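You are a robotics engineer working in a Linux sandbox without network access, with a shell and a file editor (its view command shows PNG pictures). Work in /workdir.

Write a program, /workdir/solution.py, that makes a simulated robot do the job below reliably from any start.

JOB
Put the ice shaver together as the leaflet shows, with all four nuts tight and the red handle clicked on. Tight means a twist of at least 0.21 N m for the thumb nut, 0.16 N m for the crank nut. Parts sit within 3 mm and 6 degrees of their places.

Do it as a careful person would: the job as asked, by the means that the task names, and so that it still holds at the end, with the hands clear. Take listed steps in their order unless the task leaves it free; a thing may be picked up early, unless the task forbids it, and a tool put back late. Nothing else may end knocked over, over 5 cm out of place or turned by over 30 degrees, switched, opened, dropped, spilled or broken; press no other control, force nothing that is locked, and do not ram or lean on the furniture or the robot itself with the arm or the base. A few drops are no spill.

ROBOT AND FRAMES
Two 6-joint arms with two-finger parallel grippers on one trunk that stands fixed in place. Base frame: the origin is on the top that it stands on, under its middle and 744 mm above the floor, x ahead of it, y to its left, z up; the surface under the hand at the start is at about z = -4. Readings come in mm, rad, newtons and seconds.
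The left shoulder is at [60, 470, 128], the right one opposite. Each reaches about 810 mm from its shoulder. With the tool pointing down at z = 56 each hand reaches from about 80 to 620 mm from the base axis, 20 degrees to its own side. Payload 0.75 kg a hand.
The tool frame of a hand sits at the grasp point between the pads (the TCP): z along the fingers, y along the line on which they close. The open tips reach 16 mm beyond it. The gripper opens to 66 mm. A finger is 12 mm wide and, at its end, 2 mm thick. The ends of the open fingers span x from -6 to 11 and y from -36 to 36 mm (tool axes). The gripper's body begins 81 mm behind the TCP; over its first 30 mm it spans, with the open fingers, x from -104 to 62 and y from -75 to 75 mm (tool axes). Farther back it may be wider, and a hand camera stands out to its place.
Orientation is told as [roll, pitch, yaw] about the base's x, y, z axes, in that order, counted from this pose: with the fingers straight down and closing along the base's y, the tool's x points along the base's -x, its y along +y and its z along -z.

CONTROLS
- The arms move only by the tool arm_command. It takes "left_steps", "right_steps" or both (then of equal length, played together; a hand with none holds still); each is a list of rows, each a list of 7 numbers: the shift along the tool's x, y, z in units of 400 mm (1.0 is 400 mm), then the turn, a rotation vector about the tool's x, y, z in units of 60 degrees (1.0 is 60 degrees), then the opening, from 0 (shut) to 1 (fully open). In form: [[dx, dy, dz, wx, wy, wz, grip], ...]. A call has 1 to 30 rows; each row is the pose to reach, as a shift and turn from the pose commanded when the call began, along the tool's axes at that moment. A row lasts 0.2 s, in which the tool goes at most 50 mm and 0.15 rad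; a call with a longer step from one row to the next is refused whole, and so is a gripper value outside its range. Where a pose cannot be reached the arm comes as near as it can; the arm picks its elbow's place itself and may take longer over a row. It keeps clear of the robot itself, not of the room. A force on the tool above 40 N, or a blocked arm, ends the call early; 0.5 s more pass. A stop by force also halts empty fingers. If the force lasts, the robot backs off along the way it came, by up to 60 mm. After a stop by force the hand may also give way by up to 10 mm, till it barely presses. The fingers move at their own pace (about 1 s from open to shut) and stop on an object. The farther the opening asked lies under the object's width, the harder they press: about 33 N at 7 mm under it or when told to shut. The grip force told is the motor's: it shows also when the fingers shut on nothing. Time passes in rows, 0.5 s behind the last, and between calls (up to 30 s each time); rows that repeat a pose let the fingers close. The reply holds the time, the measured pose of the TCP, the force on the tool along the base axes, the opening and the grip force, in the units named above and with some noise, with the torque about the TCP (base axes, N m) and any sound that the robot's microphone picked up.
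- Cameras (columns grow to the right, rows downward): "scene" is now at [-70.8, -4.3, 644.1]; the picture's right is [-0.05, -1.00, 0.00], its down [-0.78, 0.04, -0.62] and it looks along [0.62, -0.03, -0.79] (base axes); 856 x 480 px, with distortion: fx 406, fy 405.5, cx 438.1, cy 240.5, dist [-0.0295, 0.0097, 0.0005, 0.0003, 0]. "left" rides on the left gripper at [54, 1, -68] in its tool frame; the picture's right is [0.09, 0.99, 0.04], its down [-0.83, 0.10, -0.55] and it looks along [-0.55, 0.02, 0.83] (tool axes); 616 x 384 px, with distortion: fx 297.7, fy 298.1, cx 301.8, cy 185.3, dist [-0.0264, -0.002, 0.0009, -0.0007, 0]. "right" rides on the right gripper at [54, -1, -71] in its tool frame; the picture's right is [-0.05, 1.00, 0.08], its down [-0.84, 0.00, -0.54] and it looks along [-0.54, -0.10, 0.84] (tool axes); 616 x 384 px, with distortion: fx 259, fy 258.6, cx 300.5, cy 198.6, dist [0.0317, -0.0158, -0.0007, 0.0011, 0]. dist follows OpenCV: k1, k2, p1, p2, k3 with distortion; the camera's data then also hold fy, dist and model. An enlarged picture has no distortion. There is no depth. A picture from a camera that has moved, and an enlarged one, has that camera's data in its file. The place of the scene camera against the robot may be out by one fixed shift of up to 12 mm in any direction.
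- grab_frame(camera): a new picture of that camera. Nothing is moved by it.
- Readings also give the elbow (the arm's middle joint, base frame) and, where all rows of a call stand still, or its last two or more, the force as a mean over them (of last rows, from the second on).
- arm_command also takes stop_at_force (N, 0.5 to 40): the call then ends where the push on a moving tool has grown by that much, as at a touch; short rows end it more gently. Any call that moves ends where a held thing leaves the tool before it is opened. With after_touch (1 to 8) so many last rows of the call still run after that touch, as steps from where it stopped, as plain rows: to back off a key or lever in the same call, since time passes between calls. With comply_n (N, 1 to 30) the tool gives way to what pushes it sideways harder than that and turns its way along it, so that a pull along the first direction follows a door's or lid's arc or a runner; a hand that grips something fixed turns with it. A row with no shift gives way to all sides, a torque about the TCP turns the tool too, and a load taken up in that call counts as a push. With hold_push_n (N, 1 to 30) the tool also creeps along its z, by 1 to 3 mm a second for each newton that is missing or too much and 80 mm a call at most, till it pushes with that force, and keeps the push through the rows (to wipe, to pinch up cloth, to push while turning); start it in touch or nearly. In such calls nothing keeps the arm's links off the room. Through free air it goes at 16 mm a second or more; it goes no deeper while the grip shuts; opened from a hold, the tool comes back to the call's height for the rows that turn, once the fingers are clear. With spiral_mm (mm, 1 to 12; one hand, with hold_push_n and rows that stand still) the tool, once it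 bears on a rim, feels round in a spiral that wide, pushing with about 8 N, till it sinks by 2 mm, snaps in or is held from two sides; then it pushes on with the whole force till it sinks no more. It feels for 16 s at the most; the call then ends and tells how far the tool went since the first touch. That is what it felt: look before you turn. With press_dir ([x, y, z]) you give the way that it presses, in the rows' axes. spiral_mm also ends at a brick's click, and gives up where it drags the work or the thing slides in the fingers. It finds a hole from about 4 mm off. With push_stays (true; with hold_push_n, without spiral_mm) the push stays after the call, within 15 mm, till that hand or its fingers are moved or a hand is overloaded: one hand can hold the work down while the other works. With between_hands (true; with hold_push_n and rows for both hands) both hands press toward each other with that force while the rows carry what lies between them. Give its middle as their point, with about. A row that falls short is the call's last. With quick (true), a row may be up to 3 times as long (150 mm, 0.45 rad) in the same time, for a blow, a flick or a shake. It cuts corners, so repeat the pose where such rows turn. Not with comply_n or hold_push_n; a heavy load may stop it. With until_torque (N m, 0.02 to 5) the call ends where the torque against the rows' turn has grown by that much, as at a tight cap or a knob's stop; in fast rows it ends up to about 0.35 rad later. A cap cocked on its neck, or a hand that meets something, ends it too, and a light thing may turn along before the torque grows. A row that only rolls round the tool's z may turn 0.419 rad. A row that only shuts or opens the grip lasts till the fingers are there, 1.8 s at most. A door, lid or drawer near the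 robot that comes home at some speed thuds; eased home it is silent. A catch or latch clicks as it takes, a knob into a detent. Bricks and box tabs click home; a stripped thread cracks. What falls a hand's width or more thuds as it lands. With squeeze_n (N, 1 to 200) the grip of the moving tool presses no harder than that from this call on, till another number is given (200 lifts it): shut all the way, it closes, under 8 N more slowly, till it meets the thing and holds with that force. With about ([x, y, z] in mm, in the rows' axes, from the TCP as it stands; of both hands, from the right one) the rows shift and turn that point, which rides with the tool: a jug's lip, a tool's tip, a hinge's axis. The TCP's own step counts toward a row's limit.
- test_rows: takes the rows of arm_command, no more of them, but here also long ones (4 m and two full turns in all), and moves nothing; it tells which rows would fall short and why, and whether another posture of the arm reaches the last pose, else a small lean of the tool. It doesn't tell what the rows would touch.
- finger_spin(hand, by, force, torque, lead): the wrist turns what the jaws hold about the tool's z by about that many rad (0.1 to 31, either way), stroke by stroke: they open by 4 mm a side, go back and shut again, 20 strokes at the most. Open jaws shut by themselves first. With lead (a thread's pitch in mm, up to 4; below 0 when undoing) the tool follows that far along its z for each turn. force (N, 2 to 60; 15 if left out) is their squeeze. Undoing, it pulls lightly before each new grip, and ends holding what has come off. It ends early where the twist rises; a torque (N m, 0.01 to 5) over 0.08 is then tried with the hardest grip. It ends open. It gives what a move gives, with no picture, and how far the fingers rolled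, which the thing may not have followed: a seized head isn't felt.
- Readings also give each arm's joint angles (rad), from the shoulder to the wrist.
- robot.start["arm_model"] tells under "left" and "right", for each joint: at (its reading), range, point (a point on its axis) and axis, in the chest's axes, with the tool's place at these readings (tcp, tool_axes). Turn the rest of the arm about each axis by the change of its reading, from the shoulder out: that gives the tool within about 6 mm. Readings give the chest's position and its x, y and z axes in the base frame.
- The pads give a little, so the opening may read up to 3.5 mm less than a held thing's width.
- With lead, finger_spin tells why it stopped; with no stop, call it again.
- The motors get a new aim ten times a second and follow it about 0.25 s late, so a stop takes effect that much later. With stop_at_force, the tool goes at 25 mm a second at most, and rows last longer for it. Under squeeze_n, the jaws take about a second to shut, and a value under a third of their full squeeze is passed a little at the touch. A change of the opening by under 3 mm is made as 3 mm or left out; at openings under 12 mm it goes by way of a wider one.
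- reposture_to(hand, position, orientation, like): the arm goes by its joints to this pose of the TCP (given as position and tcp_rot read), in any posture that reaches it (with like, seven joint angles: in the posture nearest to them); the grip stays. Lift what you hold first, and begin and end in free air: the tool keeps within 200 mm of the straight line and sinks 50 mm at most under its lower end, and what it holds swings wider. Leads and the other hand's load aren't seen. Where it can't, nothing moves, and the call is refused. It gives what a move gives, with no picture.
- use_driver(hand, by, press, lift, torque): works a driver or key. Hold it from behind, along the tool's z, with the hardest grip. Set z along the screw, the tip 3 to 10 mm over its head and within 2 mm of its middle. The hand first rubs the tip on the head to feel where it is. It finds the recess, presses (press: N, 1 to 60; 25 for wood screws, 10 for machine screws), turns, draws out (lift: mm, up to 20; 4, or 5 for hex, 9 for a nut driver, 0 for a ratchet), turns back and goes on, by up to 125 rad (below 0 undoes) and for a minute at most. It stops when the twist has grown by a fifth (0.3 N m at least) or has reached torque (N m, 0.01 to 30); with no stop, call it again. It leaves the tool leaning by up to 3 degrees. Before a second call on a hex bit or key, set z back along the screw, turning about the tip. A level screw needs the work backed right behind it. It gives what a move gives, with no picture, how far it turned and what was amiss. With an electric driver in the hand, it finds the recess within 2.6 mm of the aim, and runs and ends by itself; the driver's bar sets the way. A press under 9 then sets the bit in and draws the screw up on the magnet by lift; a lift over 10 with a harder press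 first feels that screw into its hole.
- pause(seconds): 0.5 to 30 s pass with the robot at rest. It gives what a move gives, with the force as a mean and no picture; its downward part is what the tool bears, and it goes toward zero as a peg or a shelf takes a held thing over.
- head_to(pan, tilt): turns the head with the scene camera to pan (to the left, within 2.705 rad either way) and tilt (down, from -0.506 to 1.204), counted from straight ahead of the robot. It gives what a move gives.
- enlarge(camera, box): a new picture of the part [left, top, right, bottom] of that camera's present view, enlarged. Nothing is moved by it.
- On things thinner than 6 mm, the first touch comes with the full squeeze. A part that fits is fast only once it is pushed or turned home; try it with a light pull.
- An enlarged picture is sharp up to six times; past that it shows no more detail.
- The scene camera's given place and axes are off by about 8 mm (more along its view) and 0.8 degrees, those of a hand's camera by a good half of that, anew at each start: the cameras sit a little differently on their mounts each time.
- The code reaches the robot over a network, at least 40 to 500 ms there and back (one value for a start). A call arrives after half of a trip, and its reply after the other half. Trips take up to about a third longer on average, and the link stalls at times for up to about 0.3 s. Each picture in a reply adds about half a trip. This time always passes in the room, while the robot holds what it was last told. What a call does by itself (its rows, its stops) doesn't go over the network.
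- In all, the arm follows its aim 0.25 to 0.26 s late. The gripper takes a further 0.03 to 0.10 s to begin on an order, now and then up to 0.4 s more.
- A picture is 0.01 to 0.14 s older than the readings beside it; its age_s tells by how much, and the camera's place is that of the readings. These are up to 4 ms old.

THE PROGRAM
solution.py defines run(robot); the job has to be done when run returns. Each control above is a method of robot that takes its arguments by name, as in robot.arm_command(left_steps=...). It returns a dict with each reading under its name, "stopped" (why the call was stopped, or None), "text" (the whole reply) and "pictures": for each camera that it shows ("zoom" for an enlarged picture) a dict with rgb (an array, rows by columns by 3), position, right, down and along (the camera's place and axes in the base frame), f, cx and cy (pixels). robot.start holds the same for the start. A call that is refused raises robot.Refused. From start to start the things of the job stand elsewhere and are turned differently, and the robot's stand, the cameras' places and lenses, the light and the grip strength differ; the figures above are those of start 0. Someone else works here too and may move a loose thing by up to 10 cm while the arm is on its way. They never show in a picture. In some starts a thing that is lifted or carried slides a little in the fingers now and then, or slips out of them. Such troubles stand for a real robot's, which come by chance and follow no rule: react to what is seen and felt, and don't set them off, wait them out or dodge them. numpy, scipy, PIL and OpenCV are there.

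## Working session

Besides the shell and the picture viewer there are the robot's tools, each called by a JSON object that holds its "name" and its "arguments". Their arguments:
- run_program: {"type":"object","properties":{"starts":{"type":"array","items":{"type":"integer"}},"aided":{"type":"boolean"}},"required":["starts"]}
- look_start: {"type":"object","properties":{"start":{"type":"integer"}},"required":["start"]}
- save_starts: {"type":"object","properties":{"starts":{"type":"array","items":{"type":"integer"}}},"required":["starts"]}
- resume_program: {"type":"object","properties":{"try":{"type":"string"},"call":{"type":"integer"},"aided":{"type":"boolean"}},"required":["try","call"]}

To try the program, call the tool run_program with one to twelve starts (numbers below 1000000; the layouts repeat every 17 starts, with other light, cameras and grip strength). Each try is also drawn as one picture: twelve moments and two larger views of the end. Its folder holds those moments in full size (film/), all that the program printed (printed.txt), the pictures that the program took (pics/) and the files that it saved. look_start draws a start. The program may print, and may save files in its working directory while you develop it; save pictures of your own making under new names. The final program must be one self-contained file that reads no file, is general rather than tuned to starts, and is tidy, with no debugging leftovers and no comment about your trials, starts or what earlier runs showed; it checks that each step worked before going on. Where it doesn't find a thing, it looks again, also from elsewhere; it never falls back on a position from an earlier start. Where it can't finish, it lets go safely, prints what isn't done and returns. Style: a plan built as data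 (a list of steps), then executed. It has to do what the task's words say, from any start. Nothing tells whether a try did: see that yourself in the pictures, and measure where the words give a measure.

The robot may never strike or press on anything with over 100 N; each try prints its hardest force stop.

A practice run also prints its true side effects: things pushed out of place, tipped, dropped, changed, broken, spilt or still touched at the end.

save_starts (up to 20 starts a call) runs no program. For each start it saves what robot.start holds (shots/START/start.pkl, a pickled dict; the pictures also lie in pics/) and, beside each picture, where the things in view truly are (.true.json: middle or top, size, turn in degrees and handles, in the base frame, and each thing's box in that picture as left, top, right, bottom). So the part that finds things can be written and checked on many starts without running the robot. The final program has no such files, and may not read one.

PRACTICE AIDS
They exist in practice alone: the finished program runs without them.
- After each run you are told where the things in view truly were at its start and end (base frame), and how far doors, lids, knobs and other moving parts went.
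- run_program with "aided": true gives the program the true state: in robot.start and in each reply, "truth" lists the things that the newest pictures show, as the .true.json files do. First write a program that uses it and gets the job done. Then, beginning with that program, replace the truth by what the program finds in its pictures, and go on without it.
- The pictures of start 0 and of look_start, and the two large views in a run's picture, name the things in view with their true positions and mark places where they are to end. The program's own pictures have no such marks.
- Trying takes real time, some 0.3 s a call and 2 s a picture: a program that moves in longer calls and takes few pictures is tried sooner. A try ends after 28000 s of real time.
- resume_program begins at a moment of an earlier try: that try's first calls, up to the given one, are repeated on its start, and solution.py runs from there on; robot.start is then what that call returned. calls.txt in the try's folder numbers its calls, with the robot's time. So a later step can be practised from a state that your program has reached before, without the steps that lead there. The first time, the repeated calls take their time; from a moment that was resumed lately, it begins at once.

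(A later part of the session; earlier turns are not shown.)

```bash
cd /workdir && cat src/70_fitter*
```

```text
# ---------------------------------------------------------------- handling

Hold = namedtuple("Hold", "width tip offset tilt")
HOLDS = {
    "cup": Hold(1, 37, 29.4, 30),
    "leg": Hold(20, 60, 0, 20),
    "deck": Hold(4.3, 11, 31.85, 40),
    "thumb nut": Hold(28, 4.5, 0, 20),
    "disc": Hold(12, 5, 0, 20),
    "chamber": Hold(58, 46, 0, 30),
    "pusher": Hold(14, 68, 0, 40),
    "head": Hold(58, 9.5, 0, 40),
    "bush": Hold(30, 16, 0, 40),
    "crank": Hold(24, 6, 0, 40),
    "crank nut": Hold(28, 4.5, 0, 30),
    "handle": Hold(27, 24, 0, 40),
}

Grasp = namedtuple("Grasp", "hand tilt side pick_yaw put_yaw")
Stroke = namedtuple("Stroke", "tilt first last")


def holding_pose(part, at, yaw, tilt, side=1):
    hold = HOLDS[part.kind]
    tip = np.array([6.5 * np.tan(tilt), side * hold.offset * part.size, hold.tip * part.size + 4 * np.sin(tilt)])
    return tool_pose(carry(upright(at, yaw), tip), yaw, tilt)


def carrying_pose(part, goal, yaw):
    """The tool pose, facing about along yaw, at which the held part is upright at goal."""
    twist = wrap(yaw - facing(goal @ inverse(part.T)))
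    if part.looks.period:
        twist -= wrap(twist, np.radians(part.looks.period))
    return goal @ upright((0, 0, 0), twist) @ inverse(part.T)


def opening_for(part, margin):
    return min(HOLDS[part.kind].width * part.size + 2 * margin, OPEN)


def twisted(T, axis, angle, drop=0.0):
    """A pose turned clockwise about an upright axis, and lowered."""
    return upright(axis - UP * drop, -angle) @ pose(-axis) @ T


class Fitter(Cell):
    """Takes parts and fits them to the shaver."""

    LEAD = 1.25 / (2 * np.pi)

    def __init__(self, robot):
        super().__init__(robot)
        self.mounted, self.grasp, self.shunned = {}, None, []

    def seat(self, place, gate=None):
        """Where a part belongs, lined up with what it has to pass at a gate."""
        height = self.bench.fitted(place.support).to_world((*place.at, place.height))[2]
        kind, above = gate or (place.gates[-1][0], 0)
        guide = self.bench.fitted(kind)
        x, y, _ = guide.to_world((*place.at, (height - guide.p[2]) / guide.size + above))
        return upright((x, y, height), yaw_of(self.bench.base.T))

    def holds(self, hand, part):
        width = HOLDS[part.kind].width * part.size
        return hand.opening == 0 and max(width - 4.5, 0.7) < hand.width < width + 3.5

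    def look_in_hand(self, hand, guide=None):
        """Measures how the held part lies in the fingers, and the shaver against it."""
        part, others = hand.held, []
        if not self.holds(hand, part):
            raise Trouble(f"the {part.kind} has left the hand")
        if guide and guide is not self.bench.base:
            lean = 0.008 if guide.kind in LEANING else 1e-4
            others.append(Loose(guide, [0.4, 0.4, 0.2, lean, lean, 0.01 if guide.looks.period else 1e-4]))
        views = self.pictures(hand, part.p)
        pinch = Frame(pose(FINGERTIP), hand)
        rock = span(0.1, 0.025) if HOLDS[part.kind].offset else 0
        swivel = span(0.15, 0.025) if part.looks.period else 0
        ranges = [span(3, 1.5), 0, np.arange(-3, 8, 1.5), rock, span(0.3, 0.03), swivel]
        lean = 0.008 if "nut" in part.kind else 0.03
        spread = [1.2, 0.5, 1.2, lean, lean, 0.03 if part.looks.period else 0.003]
        part.attach(pinch)
        try:
            seen = self.adjust(views, part, pinch, spread, ranges, others)
        finally:
            part.attach(hand)
        note(seen.max() < 0.42, "held", part.kind, seen)
        if seen.max() < self.SEEN:
            raise Trouble(f"the {part.kind} is not seen in the hand")

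    # choosing a grasp

    def stance(self, hand, part, T, rise, margin):
        """How awkward it is to come down by rise to the tool pose T; infinite where it cannot be done."""
        low, high = hand.joints_for(T), hand.joints_for(raised(T, rise))
        if not (hand.linkage.allows(low) and hand.linkage.allows(high)) or high[2] < 0.42 or abs(low[5]) > 2.7:
            return np.inf
        points = gripper_points(opening_for(part, margin))
        room = min(self.clearance(hand, points, raised(T, height), [part] + self.other(hand).bodies)
                   for height in (0, rise / 2, rise))
        if room < 1.5:
            return np.inf
        return 12 / room + 8 * max(0.8 - high[2], 0) + 0.3 * abs(low[5]) + abs(low[3])

    def choose(self, hand, part, start, goal, rise):
        """The least awkward grasp with which this hand can take a part at start and put it at goal, or None."""
        hold, period = HOLDS[part.kind], np.radians(part.looks.period)
        yaws = np.radians(np.arange(-180, 180, 15))
        turned = yaw_of(start) - yaw_of(goal) if period else 0.0
        shunned = sum(6 * np.cos(yaws + turned - yaw) ** 4 for at, yaw in self.shunned if norm(at - start[:3, 3]) < 15)
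        options = []
        for tilt, side in product(np.radians(np.arange(0, hold.tilt + 1, 10)), (1, -1) if hold.offset else (1,)):
            put = np.array([self.stance(hand, part, holding_pose(part, goal[:3, 3], yaw, tilt, side), rise, 4)
                            for yaw in yaws])
            if np.isfinite(put).any():
                pick = np.array([self.stance(hand, part, holding_pose(part, start[:3, 3], yaw + turned, tilt, side), 55, 6)
                                 for yaw in yaws])
                cost = (0.7 * pick + shunned)[:, None] + put + 3 * tilt
                if period:
                    cost[np.abs(wrap(yaws[:, None] - yaws, period)) > 0.01] = np.inf
                i, j = np.unravel_index(cost.argmin(), cost.shape)
                options.append((cost[i, j], Grasp(hand, tilt, side, yaws[i] + turned, yaws[j])))
        cost, grasp = min(options, key=lambda option: option[0], default=(np.inf, None))
        note(False, "choose", hand.side, part.kind, cost, grasp and np.degrees([grasp.tilt, grasp.pick_yaw, grasp.put_yaw]))
        return grasp if np.isfinite(cost) else None

    # taking and putting down

    def pick(self, part, grasp):
        hand, hold = grasp.hand, HOLDS[part.kind]

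        def goal(height):
            return raised(holding_pose(part, part.p, grasp.pick_yaw, grasp.tilt, grasp.side), height)

        if self.watcher is hand:
            self.watcher = None
        if not self.watcher or self.clearance(hand, PALM_POINTS, goal(100), self.bench.parts + [self.post]) < 55:
            self.park(self.other(hand))
        hand.grip(opening_for(part, 6))
        self.travel(hand, goal(55))
        self.look_at(hand, part, search=True)
        hand.glide(goal(21))
        self.look_at(hand, part)
        hand.line_to(goal(0), 6)
        note(hand.above(goal(0)) > 2, "at grasp", part.kind, hand.above(goal(0)), step_between(goal(0), hand.T) * DEG)
        if hand.above(goal(0)) > 2:
            hand.dip(goal(0), FINGERTIP)
        self.shunned.append((part.p, grasp.pick_yaw))
        if hand.above(goal(0)) > 2.5:
            raise Trouble(f"the fingers met something beside the {part.kind}")
        hand.trim(goal(0), FINGERTIP, 1.2)
        hand.grip(0)
        note(False, "gripped", hand.width, hold.width * part.size, hand.reply[hand.side + "_grip_force"])
        if not self.holds(hand, part):
            raise Trouble(f"the fingers missed the {part.kind}")
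        part.attach(hand)
        part.T[1, 3] = -grasp.side * hold.offset * part.size
        hand.held, self.grasp = part, grasp
        self.shunned.pop()
        self.lift(hand, 30)
        self.look_in_hand(hand)

    def release(self, hand, parent=None):
        part, hand.held = hand.held, None
        part.attach(parent)
        self.back_off(hand, part)

    def back_off(self, hand, part):
        hand.ease()
        hand.grip(opening_for(part, 4))
        self.lift(hand, max(part.to_world(part.shape.corners)[:, 2]) + 25 - carry(hand.T, FINGERTIP)[2])

    def spots(self):
        """Bare places on the table between the arms."""
        for x, y in product((125, 150), (0, -50, 50, -100, 100)):
            spot = np.array([x, y, self.bench.table])
            if min(part.gap([spot + UP * 10]) for part in self.bench.parts) > 45 and self.bench.is_bare(spot):
                yield spot

    def set_down(self, hand, goal, yaw):
        """Stands the held part on the table."""
        part = hand.held
        self.travel(hand, raised(carrying_pose(part, goal, yaw), 35))
        self.look_in_hand(hand)
        hand.glide(raised(carrying_pose(part, goal, yaw), 7))
        for _ in range(3):
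            if hand.above(carrying_pose(part, goal, yaw)) > 1:
                hand.dip(raised(carrying_pose(part, goal, yaw), -2), part.T[:3, 3])
        note(abs(part.p[2] - goal[2, 3]) > 1.5, "set down", part.p - goal[:3, 3], lean_of(part.world()) * 57.3)
        self.release(hand)
        part.T = upright((*part.p[:2], goal[2, 3]), yaw_of(part.T))

    def fetch(self, place):
        """Takes a part for this place with a hand that can fit it, passing it across the table if need be."""
        parts = sorted((part for part in self.bench.loose() if part.kind == place.kind), key=lambda part: norm(part.p))
        if not parts:
            raise Trouble(f"no {place.kind} is in sight")
        seat, rise = self.seat(place), self.headroom(place)
        part = next((part for part in parts if norm((part.p - self.bench.base.p)[:2]) < 110), parts[0])
        for hand in self.hands:
            grasp = self.choose(hand, part, part.T, seat, rise)
            if grasp:
                return self.pick(part, grasp)
        for spot in self.spots():
            for (taker, giver), yaw in product((self.hands, self.hands[::-1]), (0, 1.5, -1.5)[:3 if part.looks.period else 1]):
                between = upright(spot, yaw_of(part.T) + yaw)
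                first = self.choose(giver, part, part.T, between, 55)
                second = first and self.choose(taker, part, between, seat, rise)
                if second:
                    self.park(taker)
                    self.pick(part, first)
                    self.set_down(giver, between, first.put_yaw)
                    return self.pick(part, second)
        raise Trouble(f"the {place.kind} is out of reach")

    # fitting

    def headroom(self, place):
        """How far over its seat a part is brought first."""
        return place.gates[0][1] * self.bench.size + 25

    def work_down(self, hand, goal, within=2.0):
        """Lowers the held part a short way, wiggling it if it catches. Tells whether it got there."""
        point = hand.held.T[:3, 3]
        hand.dip(goal, point)
        for depth in (2.5, 4.5):
            if hand.above(goal, point) > within:
                note(True, "caught", hand.held.kind, hand.above(goal, point), carry(hand.T, point) - carry(goal, point), hand.force)
                hand.wiggle(goal, point, depth)
                hand.dip(goal, point)
        return hand.above(goal, point) < within + 0.5

    def insert(self, place):
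        """Brings the held part down to its seat, lining it up before each narrow place."""
        hand = self.grasp.hand
        part, size = hand.held, self.bench.size

        def goal(gate, height):
            return raised(carrying_pose(part, self.seat(place, gate), self.grasp.put_yaw), height)

        def slide(gate, height):
            """Goes down in stages, so that a jam shows before it is forced."""
            now = hand.above(goal(gate, 0))
            for stage in np.linspace(now, height, int(abs(now - height) / 20) + 2)[1:]:
                hand.line_to(goal(gate, stage), 7)
                if hand.above(goal(gate, stage)) > 5 and not self.work_down(hand, goal(gate, stage), 3):
                    raise Trouble(f"the {part.kind} jams")

        def enter(gate):
            for _ in range(4):
                slide(gate, gate[1] * size + 7)
                for _ in range(3):
                    hand.trim(goal(gate, 0), part.T[:3, 3])
                    self.look_in_hand(hand, self.bench.fitted(gate[0]))
                    miss = part.p - self.seat(place, gate)[:3, 3]
                    note(False, "over the gate", gate, miss, lean_of(part.world()) * 57.3)
                    askew = norm(turn_vector(inverse(hand.T) @ goal(gate, 0))) > 0.04
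                    if askew or miss[2] < gate[1] * size + 1:
                        hand.line_to(goal(gate, gate[1] * size + 7), 7)
                    elif norm(miss[:2]) < 0.7:
                        break
                if self.work_down(hand, goal(gate, max(gate[1] - 7, place.rest - 1) * size)):
                    return
            raise Trouble(f"the {part.kind} does not go in")

        over = self.within_reach(hand, goal(place.gates[0], self.headroom(place)))
        top = max(other.to_world(other.shape.corners)[:, 2].max() for other in self.bench.shaver())
        clear = max(top + 15 - carry(over, part.T[:3, 3])[2], 0)
        self.travel(hand, self.within_reach(hand, raised(over, clear)))
        self.watch(self.other(hand))
        self.look_in_hand(hand)
        hand.line_to(self.within_reach(hand, goal(place.gates[0], self.headroom(place) - 4)))
        for gate in place.gates:
            enter(gate)
        rest = place.rest * size
        if hand.above(goal(None, rest)) > 12:
            slide(None, rest + 6)
            hand.trim(goal(None, 0), part.T[:3, 3], 0.8)
        for _ in range(3):
            self.work_down(hand, goal(None, rest - 1), 3)
            self.look_in_hand(hand)
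            miss = part.p - self.seat(place)[:3, 3]
            note(abs(miss[2] - rest) > 1.2, "down", part.kind, miss, lean_of(part.world()) * 57.3)
            if miss[2] < rest + 2:
                return
        raise Trouble(f"the {part.kind} does not go home")

    def inspect(self, hand, place, part):
        """Measures a part on the shaver, and tells how far it is over its seat."""
        spread = [1, 1, 1.5, 0.03, 0.03, 0.03 if part.looks.period else 1e-4]
        if "nut" in part.kind:
            spread = [0.4, 0.4, 1.5, 1e-4, 1e-4, 1e-4]
        views = self.pictures(hand, part.middle)
        seen = self.adjust(views, part, part, spread, [span(3, 1.5), span(3, 1.5), span(10, 1.0), 0, 0, 0])
        miss, lean = part.p - self.seat(place)[:3, 3], lean_of(part.world())
        note(False, "inspect", part.kind, seen, miss, lean * 57.3)
        if seen.max() < self.SEEN or norm(miss[:2]) > 2.8 or lean > 0.09 or miss[2] > place.rest * part.size + 2.5:
            note(True, "inspect", part.kind, seen, miss, lean * 57.3)
            del self.mounted[place]
            part.attach(None)
            raise Trouble(f"the {part.kind} does not sit right")
        if part.kind not in LEANING:
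            part.T = upright(part.T[:3, 3] + part.T[:3, 2] * (1, 1, 0) * part.shape.ball[0][2], yaw_of(part.T))
        return miss[2]

    def mount(self, place):
        """Takes a part and puts it in its place."""
        if place not in self.mounted:
            if not any(hand.held for hand in self.hands):
                self.fetch(place)
            self.insert(place)
            hand = self.grasp.hand
            if place.finish:
                place.finish(self, hand, place)
            self.mounted[place] = hand.held
            self.release(hand, self.bench.base)
        self.inspect(self.grasp.hand, place, self.mounted[place])

    # pressing

    def press_home(self, place, top, gap):
        """Presses on the top of a push-fit part with both fingertips, gap apart, until it is home."""
        hand, part = self.right, self.mounted[place]
        way = part.p - hand.linkage.shoulder
        points = gripper_points(gap * part.size)

        def goal(height):
            T = tool_pose(self.seat(place)[:3, 3] + UP * (top * part.size + height), yaw, tilt)
            return T @ pose(FINGERTIP - corner)

        for tilt, aside in product(np.radians([0, 10, 20, 30, 40]), (0, 0.5, -0.5)):
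            yaw, corner = np.arctan2(way[1], way[0]) + aside, FINGERTIP + (5 * (tilt > 0), 0, 0)
            high = hand.joints_for(goal(35))
            if hand.linkage.allows(high) and high[2] > 0.5 and self.clearance(hand, points, goal(2), [part]) > 1:
                break
        else:
            raise Trouble(f"the {part.kind} is out of reach")
        self.approach(hand, goal(30), gap * part.size + 8)
        height = self.inspect(hand, place, part)
        hand.line_to(goal(height + 5), 7)
        hand.trim(goal(0), corner, 0.8)
        hand.grip(gap * part.size)
        hand.dip(goal(height), corner)
        drift = np.zeros(3)
        for force in range(3, 46, 3):
            target = goal(max(hand.above(goal(0), corner) - 1.5, -8))
            hand.press(pose(-drift) @ target, corner, force)
            drift += (carry(hand.T, corner) - carry(target, corner)) * (0.5, 0.5, 0)
            note(True, "press", force, carry(hand.T, corner) - carry(goal(0), corner), hand.force, hand.view() and tr(hand.robot, "bush", "k arm", "head"))
            if "click" in hand.reply["text"] or hand.force[2] > 30:
                break
        hand.ease()
        self.lift(hand, 25)
        if self.inspect(hand, place, part) > 1.5:
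            raise Trouble(f"the {part.kind} does not go home")

    def approach(self, hand, goal, opening):
        if self.watcher is hand:
            self.park(hand)
        self.watch(self.other(hand))
        hand.grip(opening)
        self.travel(hand, self.within_reach(hand, goal))

    # screwing

    def can_hold(self, hand, part, T):
        q = hand.joints_for(raised(T, 10))
        room = self.clearance(hand, gripper_points(opening_for(part, 4)), T, [part] + self.other(hand).bodies)
        return hand.linkage.allows(q) and hand.linkage.allows(hand.joints_for(T)) and q[2] > 0.5 and room > 1

    def stroke_for(self, hand, part, at):
        """The most upright long stroke with which this hand can turn a nut."""
        way = at - hand.linkage.shoulder
        yaws = np.arctan2(way[1], way[0]) + span(2.6, 0.1)
        for least, tilt in product((18, 8), np.radians(np.arange(0, 43, 6))):
            runs, count = label([self.can_hold(hand, part, holding_pose(part, at, yaw, tilt)) for yaw in yaws])
            run = max((yaws[runs == k + 1] for k in range(count)), key=len, default=[])
            if len(run) > least and hand.linkage.allows(hand.joints_for(raised(holding_pose(part, at, run.mean(), tilt), 35))):
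                return Stroke(tilt, run[-1], run[0])
        raise Trouble(f"the {part.kind} cannot be turned")

    def twist(self, hand, axis, start, angle, drop=0.0):
        """Turns the tool from the pose start clockwise about an upright axis."""
        count = int(abs(angle) / (0.25 if lean_of(start) > np.pi - 0.07 else 0.12)) + 1
        poses = [twisted(start, axis, angle * share, drop * share) for share in np.arange(1, count + 1) / count]
        hand.follow([hand.joints_for(T) for T in poses], quick=True)
        return poses[-1]

    def start_thread(self, hand, place):
        """Gives the held nut a first part of a turn."""
        axis = self.seat(place)[:3, 3]
        for angle in (2.0, 1.5, 1.0, 0.5):
            if all(self.can_hold(hand, hand.held, twisted(hand.T, axis, share * angle)) for share in (0.3, 0.6, 1)):
                self.twist(hand, axis, hand.T, angle, self.LEAD * angle + 1)
                return

    def tighten(self, hand, axis, T, angle, torque):
        """Turns a nut by up to angle with a firm grip, feeling after each small step. Tells whether it came tight."""
        idle = []
        for _ in range(4):
            T = self.twist(hand, axis, T, 0.04)
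            idle.append(hand.twisting())
        hand.grip(0)
        felt, angle = 0.0, angle - 0.16
        while angle > 0 and felt < torque:
            step = np.clip((torque - felt) / 3, 0.03, 0.1)
            T = self.twist(hand, axis, T, step)
            felt, angle = hand.twisting() - np.mean(idle), angle - step
            note(False, "felt", angle, felt, np.mean(idle))
        return felt >= torque

    def screw(self, place, torque):
        """Runs a nut down its thread in quick strokes, then tightens it by feel."""
        hand, part = self.right, self.mounted[place]
        stroke = self.stroke_for(hand, part, self.seat(place)[:3, 3])
        whole = stroke.first - stroke.last
        note(False, "stroke", np.degrees(stroke))

        def grip_at(yaw):
            return holding_pose(part, np.r_[self.seat(place)[:2, 3], part.p[2]], yaw, stroke.tilt)

        self.approach(hand, raised(grip_at(stroke.first - whole / 2), 32), opening_for(part, 4))
        self.inspect(hand, place, part)
        hand.line_to(grip_at(stroke.first - whole / 2), 7)
        for _ in range(int(100 / whole)):
            hand.grip(opening_for(part, 4))
            angle = wrap(stroke.first - facing(hand.T) - 2.8) + 2.8
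            self.twist(hand, self.seat(place)[:3, 3], grip_at(stroke.first - angle), -angle)
            height = self.inspect(hand, place, part)
            axis, start = self.seat(place)[:3, 3], grip_at(stroke.first)
            hand.trim(start, FINGERTIP, 1.2)
            angle = min(whole, (height - 0.5) / self.LEAD)
            if angle > 1.2:
                hand.grip(0, 8)
                self.twist(hand, axis, start, angle, self.LEAD * angle)
                part.T = raised(part.T, -self.LEAD * angle)
            elif self.tighten(hand, axis, start, whole, torque + 0.09):
                self.back_off(hand, part)
                if self.inspect(hand, place, part) < 2:
                    return
                break
        raise Trouble(f"the {part.kind} does not come tight")

    # setbacks

    def recover(self):
        """Frees the hands and finds everything again."""
        for hand in sorted(self.hands, key=lambda hand: hand is not self.watcher):
            if hand.held and not self.holds(hand, hand.held):
                self.bench.parts.remove(hand.held)
                hand.held = None
            hand.ease()
            if not hand.held and hand.opening == 0:
                hand.grip(hand.width + 9)
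            self.park(hand)
        self.bench.review(self.left.bodies + self.right.bodies)
```

```bash
cd /workdir && cat src/80_plan* exp/harness.py exp/r.py dev/build.sh dev/last.sh dev/sub.py
```

```text
# ---------------------------------------------------------------- the plan

# A part sits at a height over its support. On its way down it passes gates: (what guides it, height over the seat).
# It comes to rest that far over the seat, and may get a finishing move before it is let go.
Place = namedtuple("Place", "kind at support height gates rest finish", defaults=(0, None))
Step = namedtuple("Step", "name action arguments")

AXIS = (0.0, 0.0)
LEGS = [Place("leg", at, "base", 15, (("base", 102),)) for at in RODS]
THUMB_NUTS = [Place("thumb nut", at, "deck", 8, (("base", 14),), 9, Fitter.start_thread) for at in RODS]
CUP = Place("cup", AXIS, "base", 15, (("base", 5),))
DECK = Place("deck", AXIS, "base", 95, (("base", 22),))
DISC = Place("disc", AXIS, "deck", 8, (("deck", 18),))
CHAMBER = Place("chamber", AXIS, "disc", 3, (("deck", 15),))
PUSHER = Place("pusher", AXIS, "disc", 8.6, (("chamber", 56), ("chamber", 48)))
HEAD = Place("head", AXIS, "chamber", 55.2, (("pusher", 64), ("chamber", 7)))
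BUSH = Place("bush", AXIS, "head", 9, (("pusher", 55), ("pusher", 26), ("head", 13)), 10)
CRANK = Place("crank", AXIS, "pusher", 84, (("pusher", 29), ("pusher", 18)))
HANDLE = Place("handle", PIN, "crank", 10, (("crank", 18),), 8)
CRANK_NUT = Place("crank nut", AXIS, "crank", 20, (("pusher", 9),), 6, Fitter.start_thread)

PLAN = [
    Step("put the cup into the base", Fitter.mount, (CUP,)),
    *[Step(f"put leg {n} over its rod", Fitter.mount, (leg,)) for n, leg in enumerate(LEGS, 1)],
    Step("put the deck onto the legs", Fitter.mount, (DECK,)),
    *[step for n, nut in enumerate(THUMB_NUTS, 1) for step in (
        Step(f"put thumb nut {n} onto its rod", Fitter.mount, (nut,)),
        Step(f"tighten thumb nut {n}", Fitter.screw, (nut, 0.21)))],
    Step("put the grating disc into the deck", Fitter.mount, (DISC,)),
    Step("put the chamber onto the disc", Fitter.mount, (CHAMBER,)),
    Step("put the pusher into the chamber", Fitter.mount, (PUSHER,)),
    Step("put the head onto the chamber", Fitter.mount, (HEAD,)),
    Step("put the bush into the head", Fitter.mount, (BUSH,)),
    Step("press the bush home", Fitter.press_home, (BUSH, 23, 20)),
    Step("put the crank onto the shaft", Fitter.mount, (CRANK,)),
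    Step("put the crank nut onto the shaft", Fitter.mount, (CRANK_NUT,)),
    Step("tighten the crank nut", Fitter.screw, (CRANK_NUT, 0.16)),
    Step("put the handle onto the crank", Fitter.mount, (HANDLE,)),
    Step("click the handle on", Fitter.press_home, (HANDLE, 43, 8)),
]
import pickle, time, os, traceback
np.set_printoptions(precision=2, suppress=True, linewidth=220)
DEG = np.array([1, 1, 1, 57.3, 57.3, 57.3])
CALLS = [0]
def note(loud, *a): print('*' if loud else ' ', f'[{CALLS[0]}]', *[round(float(x), 2) if isinstance(x, float) else x for x in a], file=open('notes.txt', 'a'))
def shown(views, traces, loose):
    ims = []
    for v in views:
        im = v.rgb.clip(0, 255).astype(np.uint8); k = 500 / im.shape[0]; im = cv2.resize(im, None, fx=k, fy=k)
        for (w, b), t in traces.items():
            if w is v:
                for u, m in zip(t.u, t.match):
                    cv2.circle(im, tuple(np.rint(((u + .5) * k - .5) * 8).astype(int).tolist()), 7, (0, 255, 0) if m > .3 else (255, 0, 255), -1, cv2.LINE_AA, 3)
        ims.append(im)
    cv2.imwrite(f'o{CALLS[0]:04d}.jpg', np.hstack(ims)[..., ::-1], [cv2.IMWRITE_JPEG_QUALITY, 75])
    big = [l for l in loose if np.abs(step_between(l.mean, l.frame.T) * DEG).max() > 2]
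    if big: note(True, '  fit', ' '.join(f"{getattr(l.frame, 'side', getattr(l.frame, 'kind', 'pinch'))}{(step_between(l.mean, l.frame.T) * DEG).round(1)}" for l in big))
class Proxy:
    def __init__(s, robot): s.robot = robot; s.start = robot.start; s.Refused = robot.Refused; s.truth = None
    def __getattr__(s, name):
        def call(**k):
            CALLS[0] += 1
            r = getattr(s.robot, name)(**k)
            if r.get('truth'): s.truth = r['truth']; print(CALLS[0], [(t['name'][-9:], *t['centre'][:2], t['yaw'], t['tilt'], t['foot_top_z']) for t in s.truth], file=open('truth.txt', 'a'))
            text = r.get('text', '')
            lines = [l for l in text.split('\n') if l and not l.startswith(('left_', 'right_', 'chest', 'head', 't:')) and 'joints allow' not in l]
            if name in ('grab_frame', 'enlarge'): lines = [l for l in lines if 'sound' in l or 'heard' in l]
            if lines: note(True, '!!', name, lines)
            return r
        return call
def keep(job, name):
    class P(pickle.Pickler):
        def persistent_id(s, o):
            if isinstance(o, Proxy): return ('robot', '')
            if isinstance(o, type) and globals().get(o.__name__) is o: return ('class', o.__name__)
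            if isinstance(o, Shape):
                for k, v in SHAPES.items():
                    if v is o: return ('shape', k)
            if isinstance(o, Looks): return ('looks', [k for k, v in LOOKS.items() if v is o][0])
            if isinstance(o, Place): return ('place', (o.kind, o.at))
            if isinstance(o, np.ndarray) and o.size > 100000: return ('none', '')
    P(open(f'state{CALLS[0]}.pkl', 'wb')).dump(job); note(False, '=== STATE', name, 't', max(h.reply['t'] for h in job.hands), 'cpu', round(time.process_time()))
def restore(robot, path):
    class U(pickle.Unpickler):
        def persistent_load(s, p): return {'robot': lambda: robot, 'none': lambda: None, 'class': lambda: globals()[p[1]], 'shape': lambda: SHAPES[p[1]], 'looks': lambda: LOOKS[p[1]],
            'place': lambda: [t.arguments[0] for t in PLAN if t.arguments and t.arguments[0][:2] == p[1]][0]}[p[0]]()
    CALLS[0] = int(path.split('state')[-1][:-4])
    return U(open(path, 'rb')).load()

_send = Hand.send
def send(s, aims, **o):
    q0, a0 = s.q, s.aim
    try: _send(s, aims, **o)
    finally: print(CALLS[0], s.side, len(aims), 'tip', carry(s.T, FINGERTIP).round(1), 'q', s.q, 'lag', ((s.aim - s.q) * 1000).round(0), 'F', s.force, s.torque, s.width, 't', s.reply['t'], traceback.extract_stack()[-2].name, file=open('moves.txt', 'a'))
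Hand.send = send
def tr(robot,*names): return [(t['name'][-6:], *t['centre'][:2], t['yaw'], t['tilt'], t['foot_top_z']) for t in robot.truth or [] if any(n in t['name'] for n in names)]
def run(robot):
    robot = Proxy(robot); F = restore(robot,'/workdir/runs/036_start16/state1211.pkl'); B=F.bench
    ins=Fitter.inspect
    def hook(s,*a):
        try: return ins(s,*a)
        finally:
            note(True,tr(robot,'pusher','crank'))
            if CALLS[0]>1310: raise StopIteration
    Fitter.inspect=hook
    try:
        for step in PLAN[-4:]:
            step.action(F, *step.arguments); keep(F, step.name)
    except Exception as e: note(True, traceback.format_exc()[-400:])
#!/bin/bash
# build.sh [extra files]: solution.py from src plus development additions
cd /workdir; cat src/*.py "$@" > solution.py; python3 -c "compile(open('/workdir/solution.py').read(),'s','exec')"
#!/bin/bash
# last.sh [pattern] [run]
cd /workdir; d=${2:+runs/$2}; d=${d:-$(ls -d runs/*/ | tail -1)}; echo $d; grep -E "${1:-.}" $d/notes.txt | sed 's/  */ /g; s/\[ /[/g; s/ \]/]/g' | sed "s/\.0,/,/g; s/\.0\]/]/g" | cut -c1-230
def sub(p,*pairs):
    import glob
    p=glob.glob('/workdir/src/'+p+'*')[0] if '/' not in p else p
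    s=open(p).read()
    for a,b in pairs:
        assert a in s,a; s=s.replace(a,b)
    open(p,'w').write(s)
def cut(p,a,b,new):
    import glob
    p=glob.glob('/workdir/src/'+p+'*')[0] if '/' not in p else p
    s=open(p).read(); i=s.index(a); j=s.index(b,i+1) if b else len(s)
    open(p,'w').write(s[:i]+new+s[j:])
```

```bash
cd /workdir && dev/last.sh . 037_start16 | tail -40; ls runs/037_start16 runs/037_start16/film; cat dev/ov.py
```

```text
 [1253] search crank nut [0.9 0.85 0.04] [0.01 0.03 -0.02 -0.1 0.01 0.01]
 [1253] held crank nut [0.6 0.53 0.46]
 [1253] over the gate ('pusher', 9) [-0.07 0.52 13.09] 0.22
* [1254] caught crank nut 2.03 [0.31 0.43 2.03] [0.2 1.2 3.7]
 [1260] search crank nut [0.91 0.84 0.2] [-0.21 0.01 -0.05 0.25 -1.37 -0.02]
 [1260] held crank nut [0.58 0.54 0.44]
 [1260] down crank nut [-0.74 1.14 5.94] 0.58
 [1267] search crank nut [1.11 1.05 0.08 0.17] [-0.03 -0.35 0.3 0. -0. 0.]
 [1267] inspect crank nut [0.61 0.6 0.61] [-0.57 0.58 5.81] 0.3
* [1267] [('pusher', 385, -79, 105, 0, [109, 223]), ('nk arm', 349, -75, 174, 2, [191, 223]), ('nk nut', 384, -79, 40, 0, [220, 235])]
 [1267] === STATE put the crank nut onto the shaft t 1515.1 cpu 6
 [1267] stroke [12. 123.46 -19.78]
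 [1274] search crank nut [1.01 0.95 0.09 0.11] [-0.13 -0.22 0.11 0. -0. 0.]
 [1274] inspect crank nut [0.54 0.57 0.6] [-0.84 0.84 5.88] 0.13
* [1274] [('pusher', 385, -79, 105, 0, [109, 223]), ('nk arm', 349, -75, 174, 2, [191, 223]), ('nk nut', 384, -79, 40, 0, [220, 235])]
 [1280] search crank nut [0.94 0.89 0.9 0.07] [-0.11 0.08 0.03 0. 0. -0.]
 [1280] inspect crank nut [0.54 0.51 0.6] [-0.78 0.96 5.86] 0.13
* [1280] [('pusher', 385, -79, 105, 0, [109, 223]), ('nk arm', 349, -75, 174, 2, [191, 223]), ('nk nut', 384, -79, 40, 0, [220, 235])]
 [1290] search crank nut [0.95 0.91 0.9 0.07] [-0.56 1.05 0.51 -0. -0. -0.]
 [1290] inspect crank nut [0.52 0.56 0.58] [0.27 1.26 5.83] 0.13
* [1290] [('pusher', 384, -79, -38, 1, [109, 223]), ('nk arm', 415, -60, 30, 2, [191, 223]), ('nk nut', 385, -78, -103, 1, [220, 235])]
 [1300] search crank nut [0.87 0.82 0.8 0.08] [0.92 -0.35 0.53 0. 0. -0.]
 [1300] inspect crank nut [0.55 0.48 0.59] [-0.27 0.36 5.73] 0.13
* [1300] [('pusher', 384, -80, 179, 0, [109, 223]), ('nk arm', 370, -113, -113, 2, [192, 223]), ('nk nut', 384, -80, 113, 0, [220, 235])]
 [1310] search crank nut [0.9 0.85 0.85 0.08] [-1.45 -0.39 0.66 0. -0. -0.]
 [1310] inspect crank nut [0.53 0.51 0.58] [-0.41 1.79 5.83] 0.13
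* [1310] [('pusher', 384, -79, 36, 1, [109, 224]), ('nk arm', 375, -44, 105, 2, [191, 223]), ('nk nut', 384, -78, -29, 1, [220, 235])]
 [1320] search crank nut [0.88 0.83 0.08 0.15] [1.29 1.18 0.64 -0. 0. -0.]
 [1320] inspect crank nut [0.51 0.5 0.6] [0.51 0.54 5.95] 0.13
* [1320] [('pusher', 385, -79, -107, 1, [109, 223]), ('nk arm', 413, -101, -39, 2, [191, 223]), ('nk nut', 385, -79, -172, 1, [220, 235])]
* [1320] Traceback (most recent call last):
 File "solution.py", line 1877, in run
 step.action(F, *step.arguments); keep(F, step.name)
 ~~~~~~~~~~~^^^^^^^^^^^^^^^^^^^^
 File "solution.py", line 1741, in screw
 height = self.inspect(hand, place, part)
 File "solution.py", line 1873, in hook
 if CALLS[0]>1310: raise StopIteration
 ^^^^^^^^^^^^^^^^^^^
StopIteration
runs/037_start16:
calls.txt
film
film.png
moves.txt
notes.txt
o1219.jpg
o1222.jpg
o1228.jpg
o1237.jpg
o1246.jpg
o1253.jpg
o1260.jpg
o1267.jpg
o1274.jpg
o1280.jpg
o1290.jpg
o1300.jpg
o1310.jpg
o1320.jpg
pics
printed.txt
solution.py
state1267.pkl
truth.txt

runs/037_start16/film:
00_1376s.png
01_1376s.png
02_1450s.png
03_1450s.png
04_1450s.png
05_1450s.png
06_1529s.png
07_1529s.png
08_1529s.png
09_1529s.png
10_1590s.png
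11_1590s.png
import sys,glob,cv2,numpy as np
a=sys.argv[1:]
d=sorted(glob.glob('/workdir/runs/*/'))[-1]
if '_' in a[0]: d='/workdir/runs/'+a.pop(0)+'/'
ims=[cv2.imread(d+'o%04d.jpg'%int(n)) for n in a]; w=max(i.shape[1] for i in ims)
W=np.vstack([np.pad(i,((0,0),(0,w-i.shape[1]),(0,0))) for i in ims]); k=min(1,1900/w)
cv2.imwrite('/workdir/dev/a.jpg',cv2.resize(W,None,fx=k,fy=k,interpolation=cv2.INTER_AREA))
```

```bash
cd /workdir && python3 dev/ov.py 037_start16 1260 1290; ls start0/pics dev shots | head -80
```

```text
dev:
a.jpg
a.png
an1.py
an2.py
an3.py
b.png
bodies.pkl
build.sh
c.png
cal.py
cal16.pkl
cal3.pkl
cal5.pkl
fing.py
last.sh
m0.png
m1.png
mont.py
nut.py
ov.py
reach.py
stiff.py
sub.py
sv.py
t.py
tools.py
x0.py

shots:
0
1
10
11
12
13
14
15
16
2
3
4
5
6
7
8
9

start0/pics:
000_left.json
000_left.png
000_right.json
000_right.png
000_scene.json
000_scene.png
```

View /workdir/dev/a.jpg

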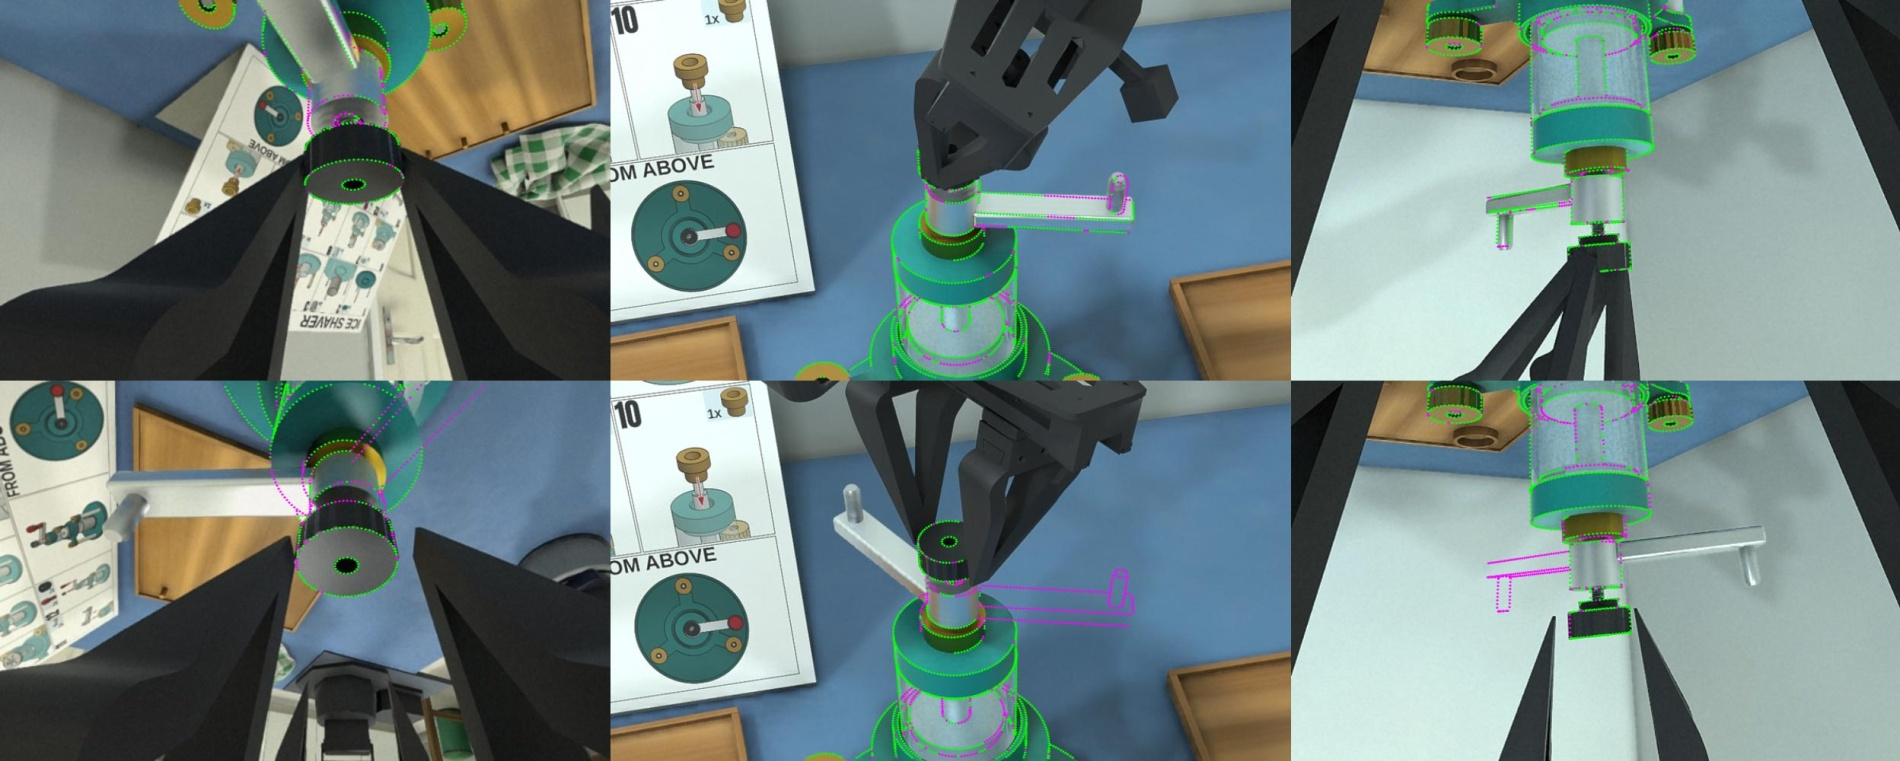

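```bash
cd /workdir && cat dev/tools.py | head -60; python3 -c "
import json
t=json.load(open('shots/16/pics/'+[f for f in __import__('os').listdir('shots/16/pics') if 'scene' in f and 'true' in f][0]))
print(json.dumps(t)[:3000])"; ls runs
```

```text
import glob, pickle, time, sys
for f in sorted(glob.glob('/workdir/src/*.py')): exec(compile(open(f).read(), f, 'exec'))
np.set_printoptions(precision=2,suppress=True,linewidth=200)
def draw(view,traces,k=2):
    im=cv2.resize(view.rgb.clip(0,255).astype(np.uint8),None,fx=k,fy=k,interpolation=cv2.INTER_CUBIC)
    for (v,b),t in traces.items():
        if v is view:
            for u,m in zip(t.u,t.match):
                cv2.circle(im,tuple(np.rint(((u+.5)*k-.5)*8).astype(int).tolist()),8,(0,255,0) if m>.3 else (255,0,255),-1,cv2.LINE_AA,3)
    return im
def save(name,ims,nc=2):
    if not isinstance(ims,list): ims=[ims]
    h=max(i.shape[0] for i in ims); w=max(i.shape[1] for i in ims); nc=min(nc,len(ims))
    W=np.zeros((h*((len(ims)+nc-1)//nc),w*nc,3),np.uint8)
    for j,i in enumerate(ims): W[j//nc*h:j//nc*h+i.shape[0],j%nc*w:j%nc*w+i.shape[1]]=i
    cv2.imwrite('/workdir/dev/'+name,W[...,::-1])
NAMES={'shaver base':'base','steel ice cup':'cup','shaver leg':'leg','shaver deck':'deck','grating disc':'disc','ice chamber':'chamber','spiked pusher':'pusher','chamber head':'head','brass bush':'bush','crank arm':'crank','thumb nut':'thumb nut','crank nut':'crank nut'}
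def true_pose(t,s):
    k=NAMES[t['name']]; T=upright((*t['centre'][:2],t['foot_top_z'][0]),np.radians(t['yaw']))
    if k=='deck': T=T@pose((0,-18.5*s,0))
    if k=='crank': T=T@pose((-35.5*s,0,0))
    return k,T
def dims(traces,kinds,bodies):
    for k in kinds:
        sh=SHAPES[k]; nr=len(sh.rings); rows={}
        for (v,b),t in traces.items():
            if b.shape is not sh or not t.count: continue
            L=b.to_own(t.P); R=b.world()[:3,:3]
            pull=np.stack([((v.project(t.P+.05*e)-v.project(t.P))*t.n).sum(1) for e in R.T],1)/.05*b.size
            for e in np.unique(t.edge):
                m=t.edge==e
                if e<nr: key=('ring',)+tuple(sh.rings[e][2:]); c=sh.rings[e][:2]
                elif e<nr+2*len(sh.walls): w=sh.walls[(e-nr)//2]; key=('wall',)+tuple(w[2:]); c=w[:2]
                elif e<nr+2*len(sh.walls)+len(sh.lines): l=sh.lines[e-nr-2*len(sh.walls)]; key=('line',)+tuple(np.r_[l].round(1).tolist()); c=None
                else: key=('dome',)+tuple(sh.domes[e-nr-2*len(sh.walls)-len(sh.lines)]); c=(0,0)
                out=unit((L[m]-[*c,0])*[1,1,0]) if c is not None else np.tile(np.cross(UP,unit(l[1]-l[0])),(m.sum(),1))
                a=(pull[m]*out).sum(1); z=pull[m][:,2]
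                if key[0]=='wall': f=(L[m][:,2]-w[3])/(w[5]-w[3]); a,z=a*(1-f),a*f
                rows.setdefault(key,[]).append(np.c_[a,z,t.found[m],t.match[m]])
        for key,r in rows.items():
            r=np.vstack(r); w=r[:,3]
            for it in range(6):
                x=np.linalg.solve((r[:,:2].T*w)@r[:,:2]+np.eye(2)*.5,(r[:,:2].T*w)@r[:,2]); res=r[:,2]-r[:,:2]@x; w=r[:,3]/(1+(res/.7)**2)
            print(k,key,'n',len(r),'m %.2f'%r[:,3].mean(),'d',x,'res %.2f'%np.median(abs(res[r[:,3]>.2])) if (r[:,3]>.2).any() else '')
{"time_s": 0.0, "things": [{"name": "shaver base", "centre": [384.0, -79.0, 55.0], "size": [190.0, 190.0, 117.0], "yaw": -104.0, "tilt": 0, "foot_top_z": [-3.0, 114.0], "box": [342, 160, 442, 274]}, {"name": "steel ice cup", "centre": [309.0, 69.0, 31.0], "size": [61.0, 60.0, 52.0], "yaw": -121.0, "tilt": 0, "foot_top_z": [5.0, 57.0], "box": [295, 248, 335, 292]}, {"name": "shaver leg", "centre": [470.0, 309.0, 45.0], "size": [20.0, 20.0, 80.0], "yaw": -155.0, "tilt": 0, "foot_top_z": [5.0, 85.0], "box": [164, 202, 193, 237]}, {"name": "shaver leg", "centre": [424.0, 298.0, 45.0], "size": [20.0, 20.0, 80.0], "yaw": -117.0, "tilt": 0, "foot_top_z": [5.0, 85.0], "box": [167, 221, 199, 252]}, {"name": "shaver leg", "centre": [368.0, 272.0, 45.0], "size": [20.0, 20.0, 80.0], "yaw": -110.0, "tilt": 0, "foot_top_z": [5.0, 85.0], "box": [179, 244, 211, 278]}, {"name": "shaver deck", "centre": [436.0, 174.0, 18.0], "size": [156.0, 139.0, 26.0], "yaw": 93.0, "tilt": 0, "foot_top_z": [5.0, 31.0], "box": [216, 197, 295, 264]}, {"name": "grating disc", "centre": [457.0, -280.0, 13.0], "size": [58.0, 58.0, 16.0], "yaw": -127.0, "tilt": 0, "foot_top_z": [5.0, 21.0], "box": [467, 173, 495, 195]}, {"name": "ice chamber", "centre": [461.0, -383.0, 36.0],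 "size": [58.0, 58.0, 62.0], "yaw": -100.0, "tilt": 0, "foot_top_z": [5.0, 67.0], "box": [512, 144, 546, 185]}, {"name": "spiked pusher", "centre": [461.0, -450.0, 64.0], "size": [48.0, 48.0, 113.0], "yaw": 128.0, "tilt": 0, "foot_top_z": [8.0, 121.0], "box": [544, 126, 571, 174]}, {"name": "chamber head", "centre": [385.0, -363.0, 16.0], "size": [58.0, 58.0, 22.0], "yaw": -113.0, "tilt": 0, "foot_top_z": [5.0, 27.0], "box": [518, 186, 548, 213]}, {"name": "brass bush", "centre": [392.0, -276.0, 16.0], "size": [30.0, 30.0, 23.0], "yaw": -91.0, "tilt": 0, "foot_top_z": [5.0, 28.0], "box": [483, 195, 498, 212]}, {"name": "crank arm", "centre": [327.0, -303.0, 26.0], "size": [95.0, 24.0, 28.0], "yaw": -89.0, "tilt": 0, "foot_top_z": [12.0, 40.0], "box": [490, 214, 540, 238]}, {"name": "thumb nut", "centre": [281.0, 274.0, 12.0], "size": [28.0, 28.0, 15.0], "yaw": -50.0, "tilt": 0, "foot_top_z": [5.0, 20.0], "box": [189, 304, 208, 323]}, {"name": "thumb nut", "centre": [284.0, 215.0, 12.0], "size": [28.0, 28.0, 15.0], "yaw": 155.0, "tilt": 0, "foot_top_z": [5.0, 20.0], "box": [224, 297, 244, 314]}, {"name": "thumb nut", "centre": [333.0, -381.0, 12.0], "size": [28.0, 28.0, 15.0], "yaw": 33.0, "tilt": 0, "foot_top_z": [5.0, 20.0], "box": [543, 211, 559, 226]}, {"name": "crank nut", "centre": [308.0, 140.0, 12.0], "size": [28.0, 28.0, 15.0], "yaw": 139.0, "tilt": 0, "foot_top_z": [5.0, 20.0], "box": [269, 276, 287, 293]}]}
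002_start0
003_start16
004_start16
005_start16
005_start3
005_start5
006_start16
006_start3
006_start5
007_start16
008_start0
008_start1
008_start10
008_start11
008_start2
008_start3
008_start4
008_start5
008_start6
008_start7
008_start8
008_start9
009_start16
010_start16
011_start16
012_start16
013_start16
014_start16
015_start16
015_start3
016_start16
017_start16
018_start16
019_start16
020_start16
021_start16
022_start16
023_start16
024_start16
025_start16
026_start16
027_start16
028_start16
029_start16
030_start16
031_start16
032_start16
033_start16
034_start16
035_start16
036_start16
037_start16
```

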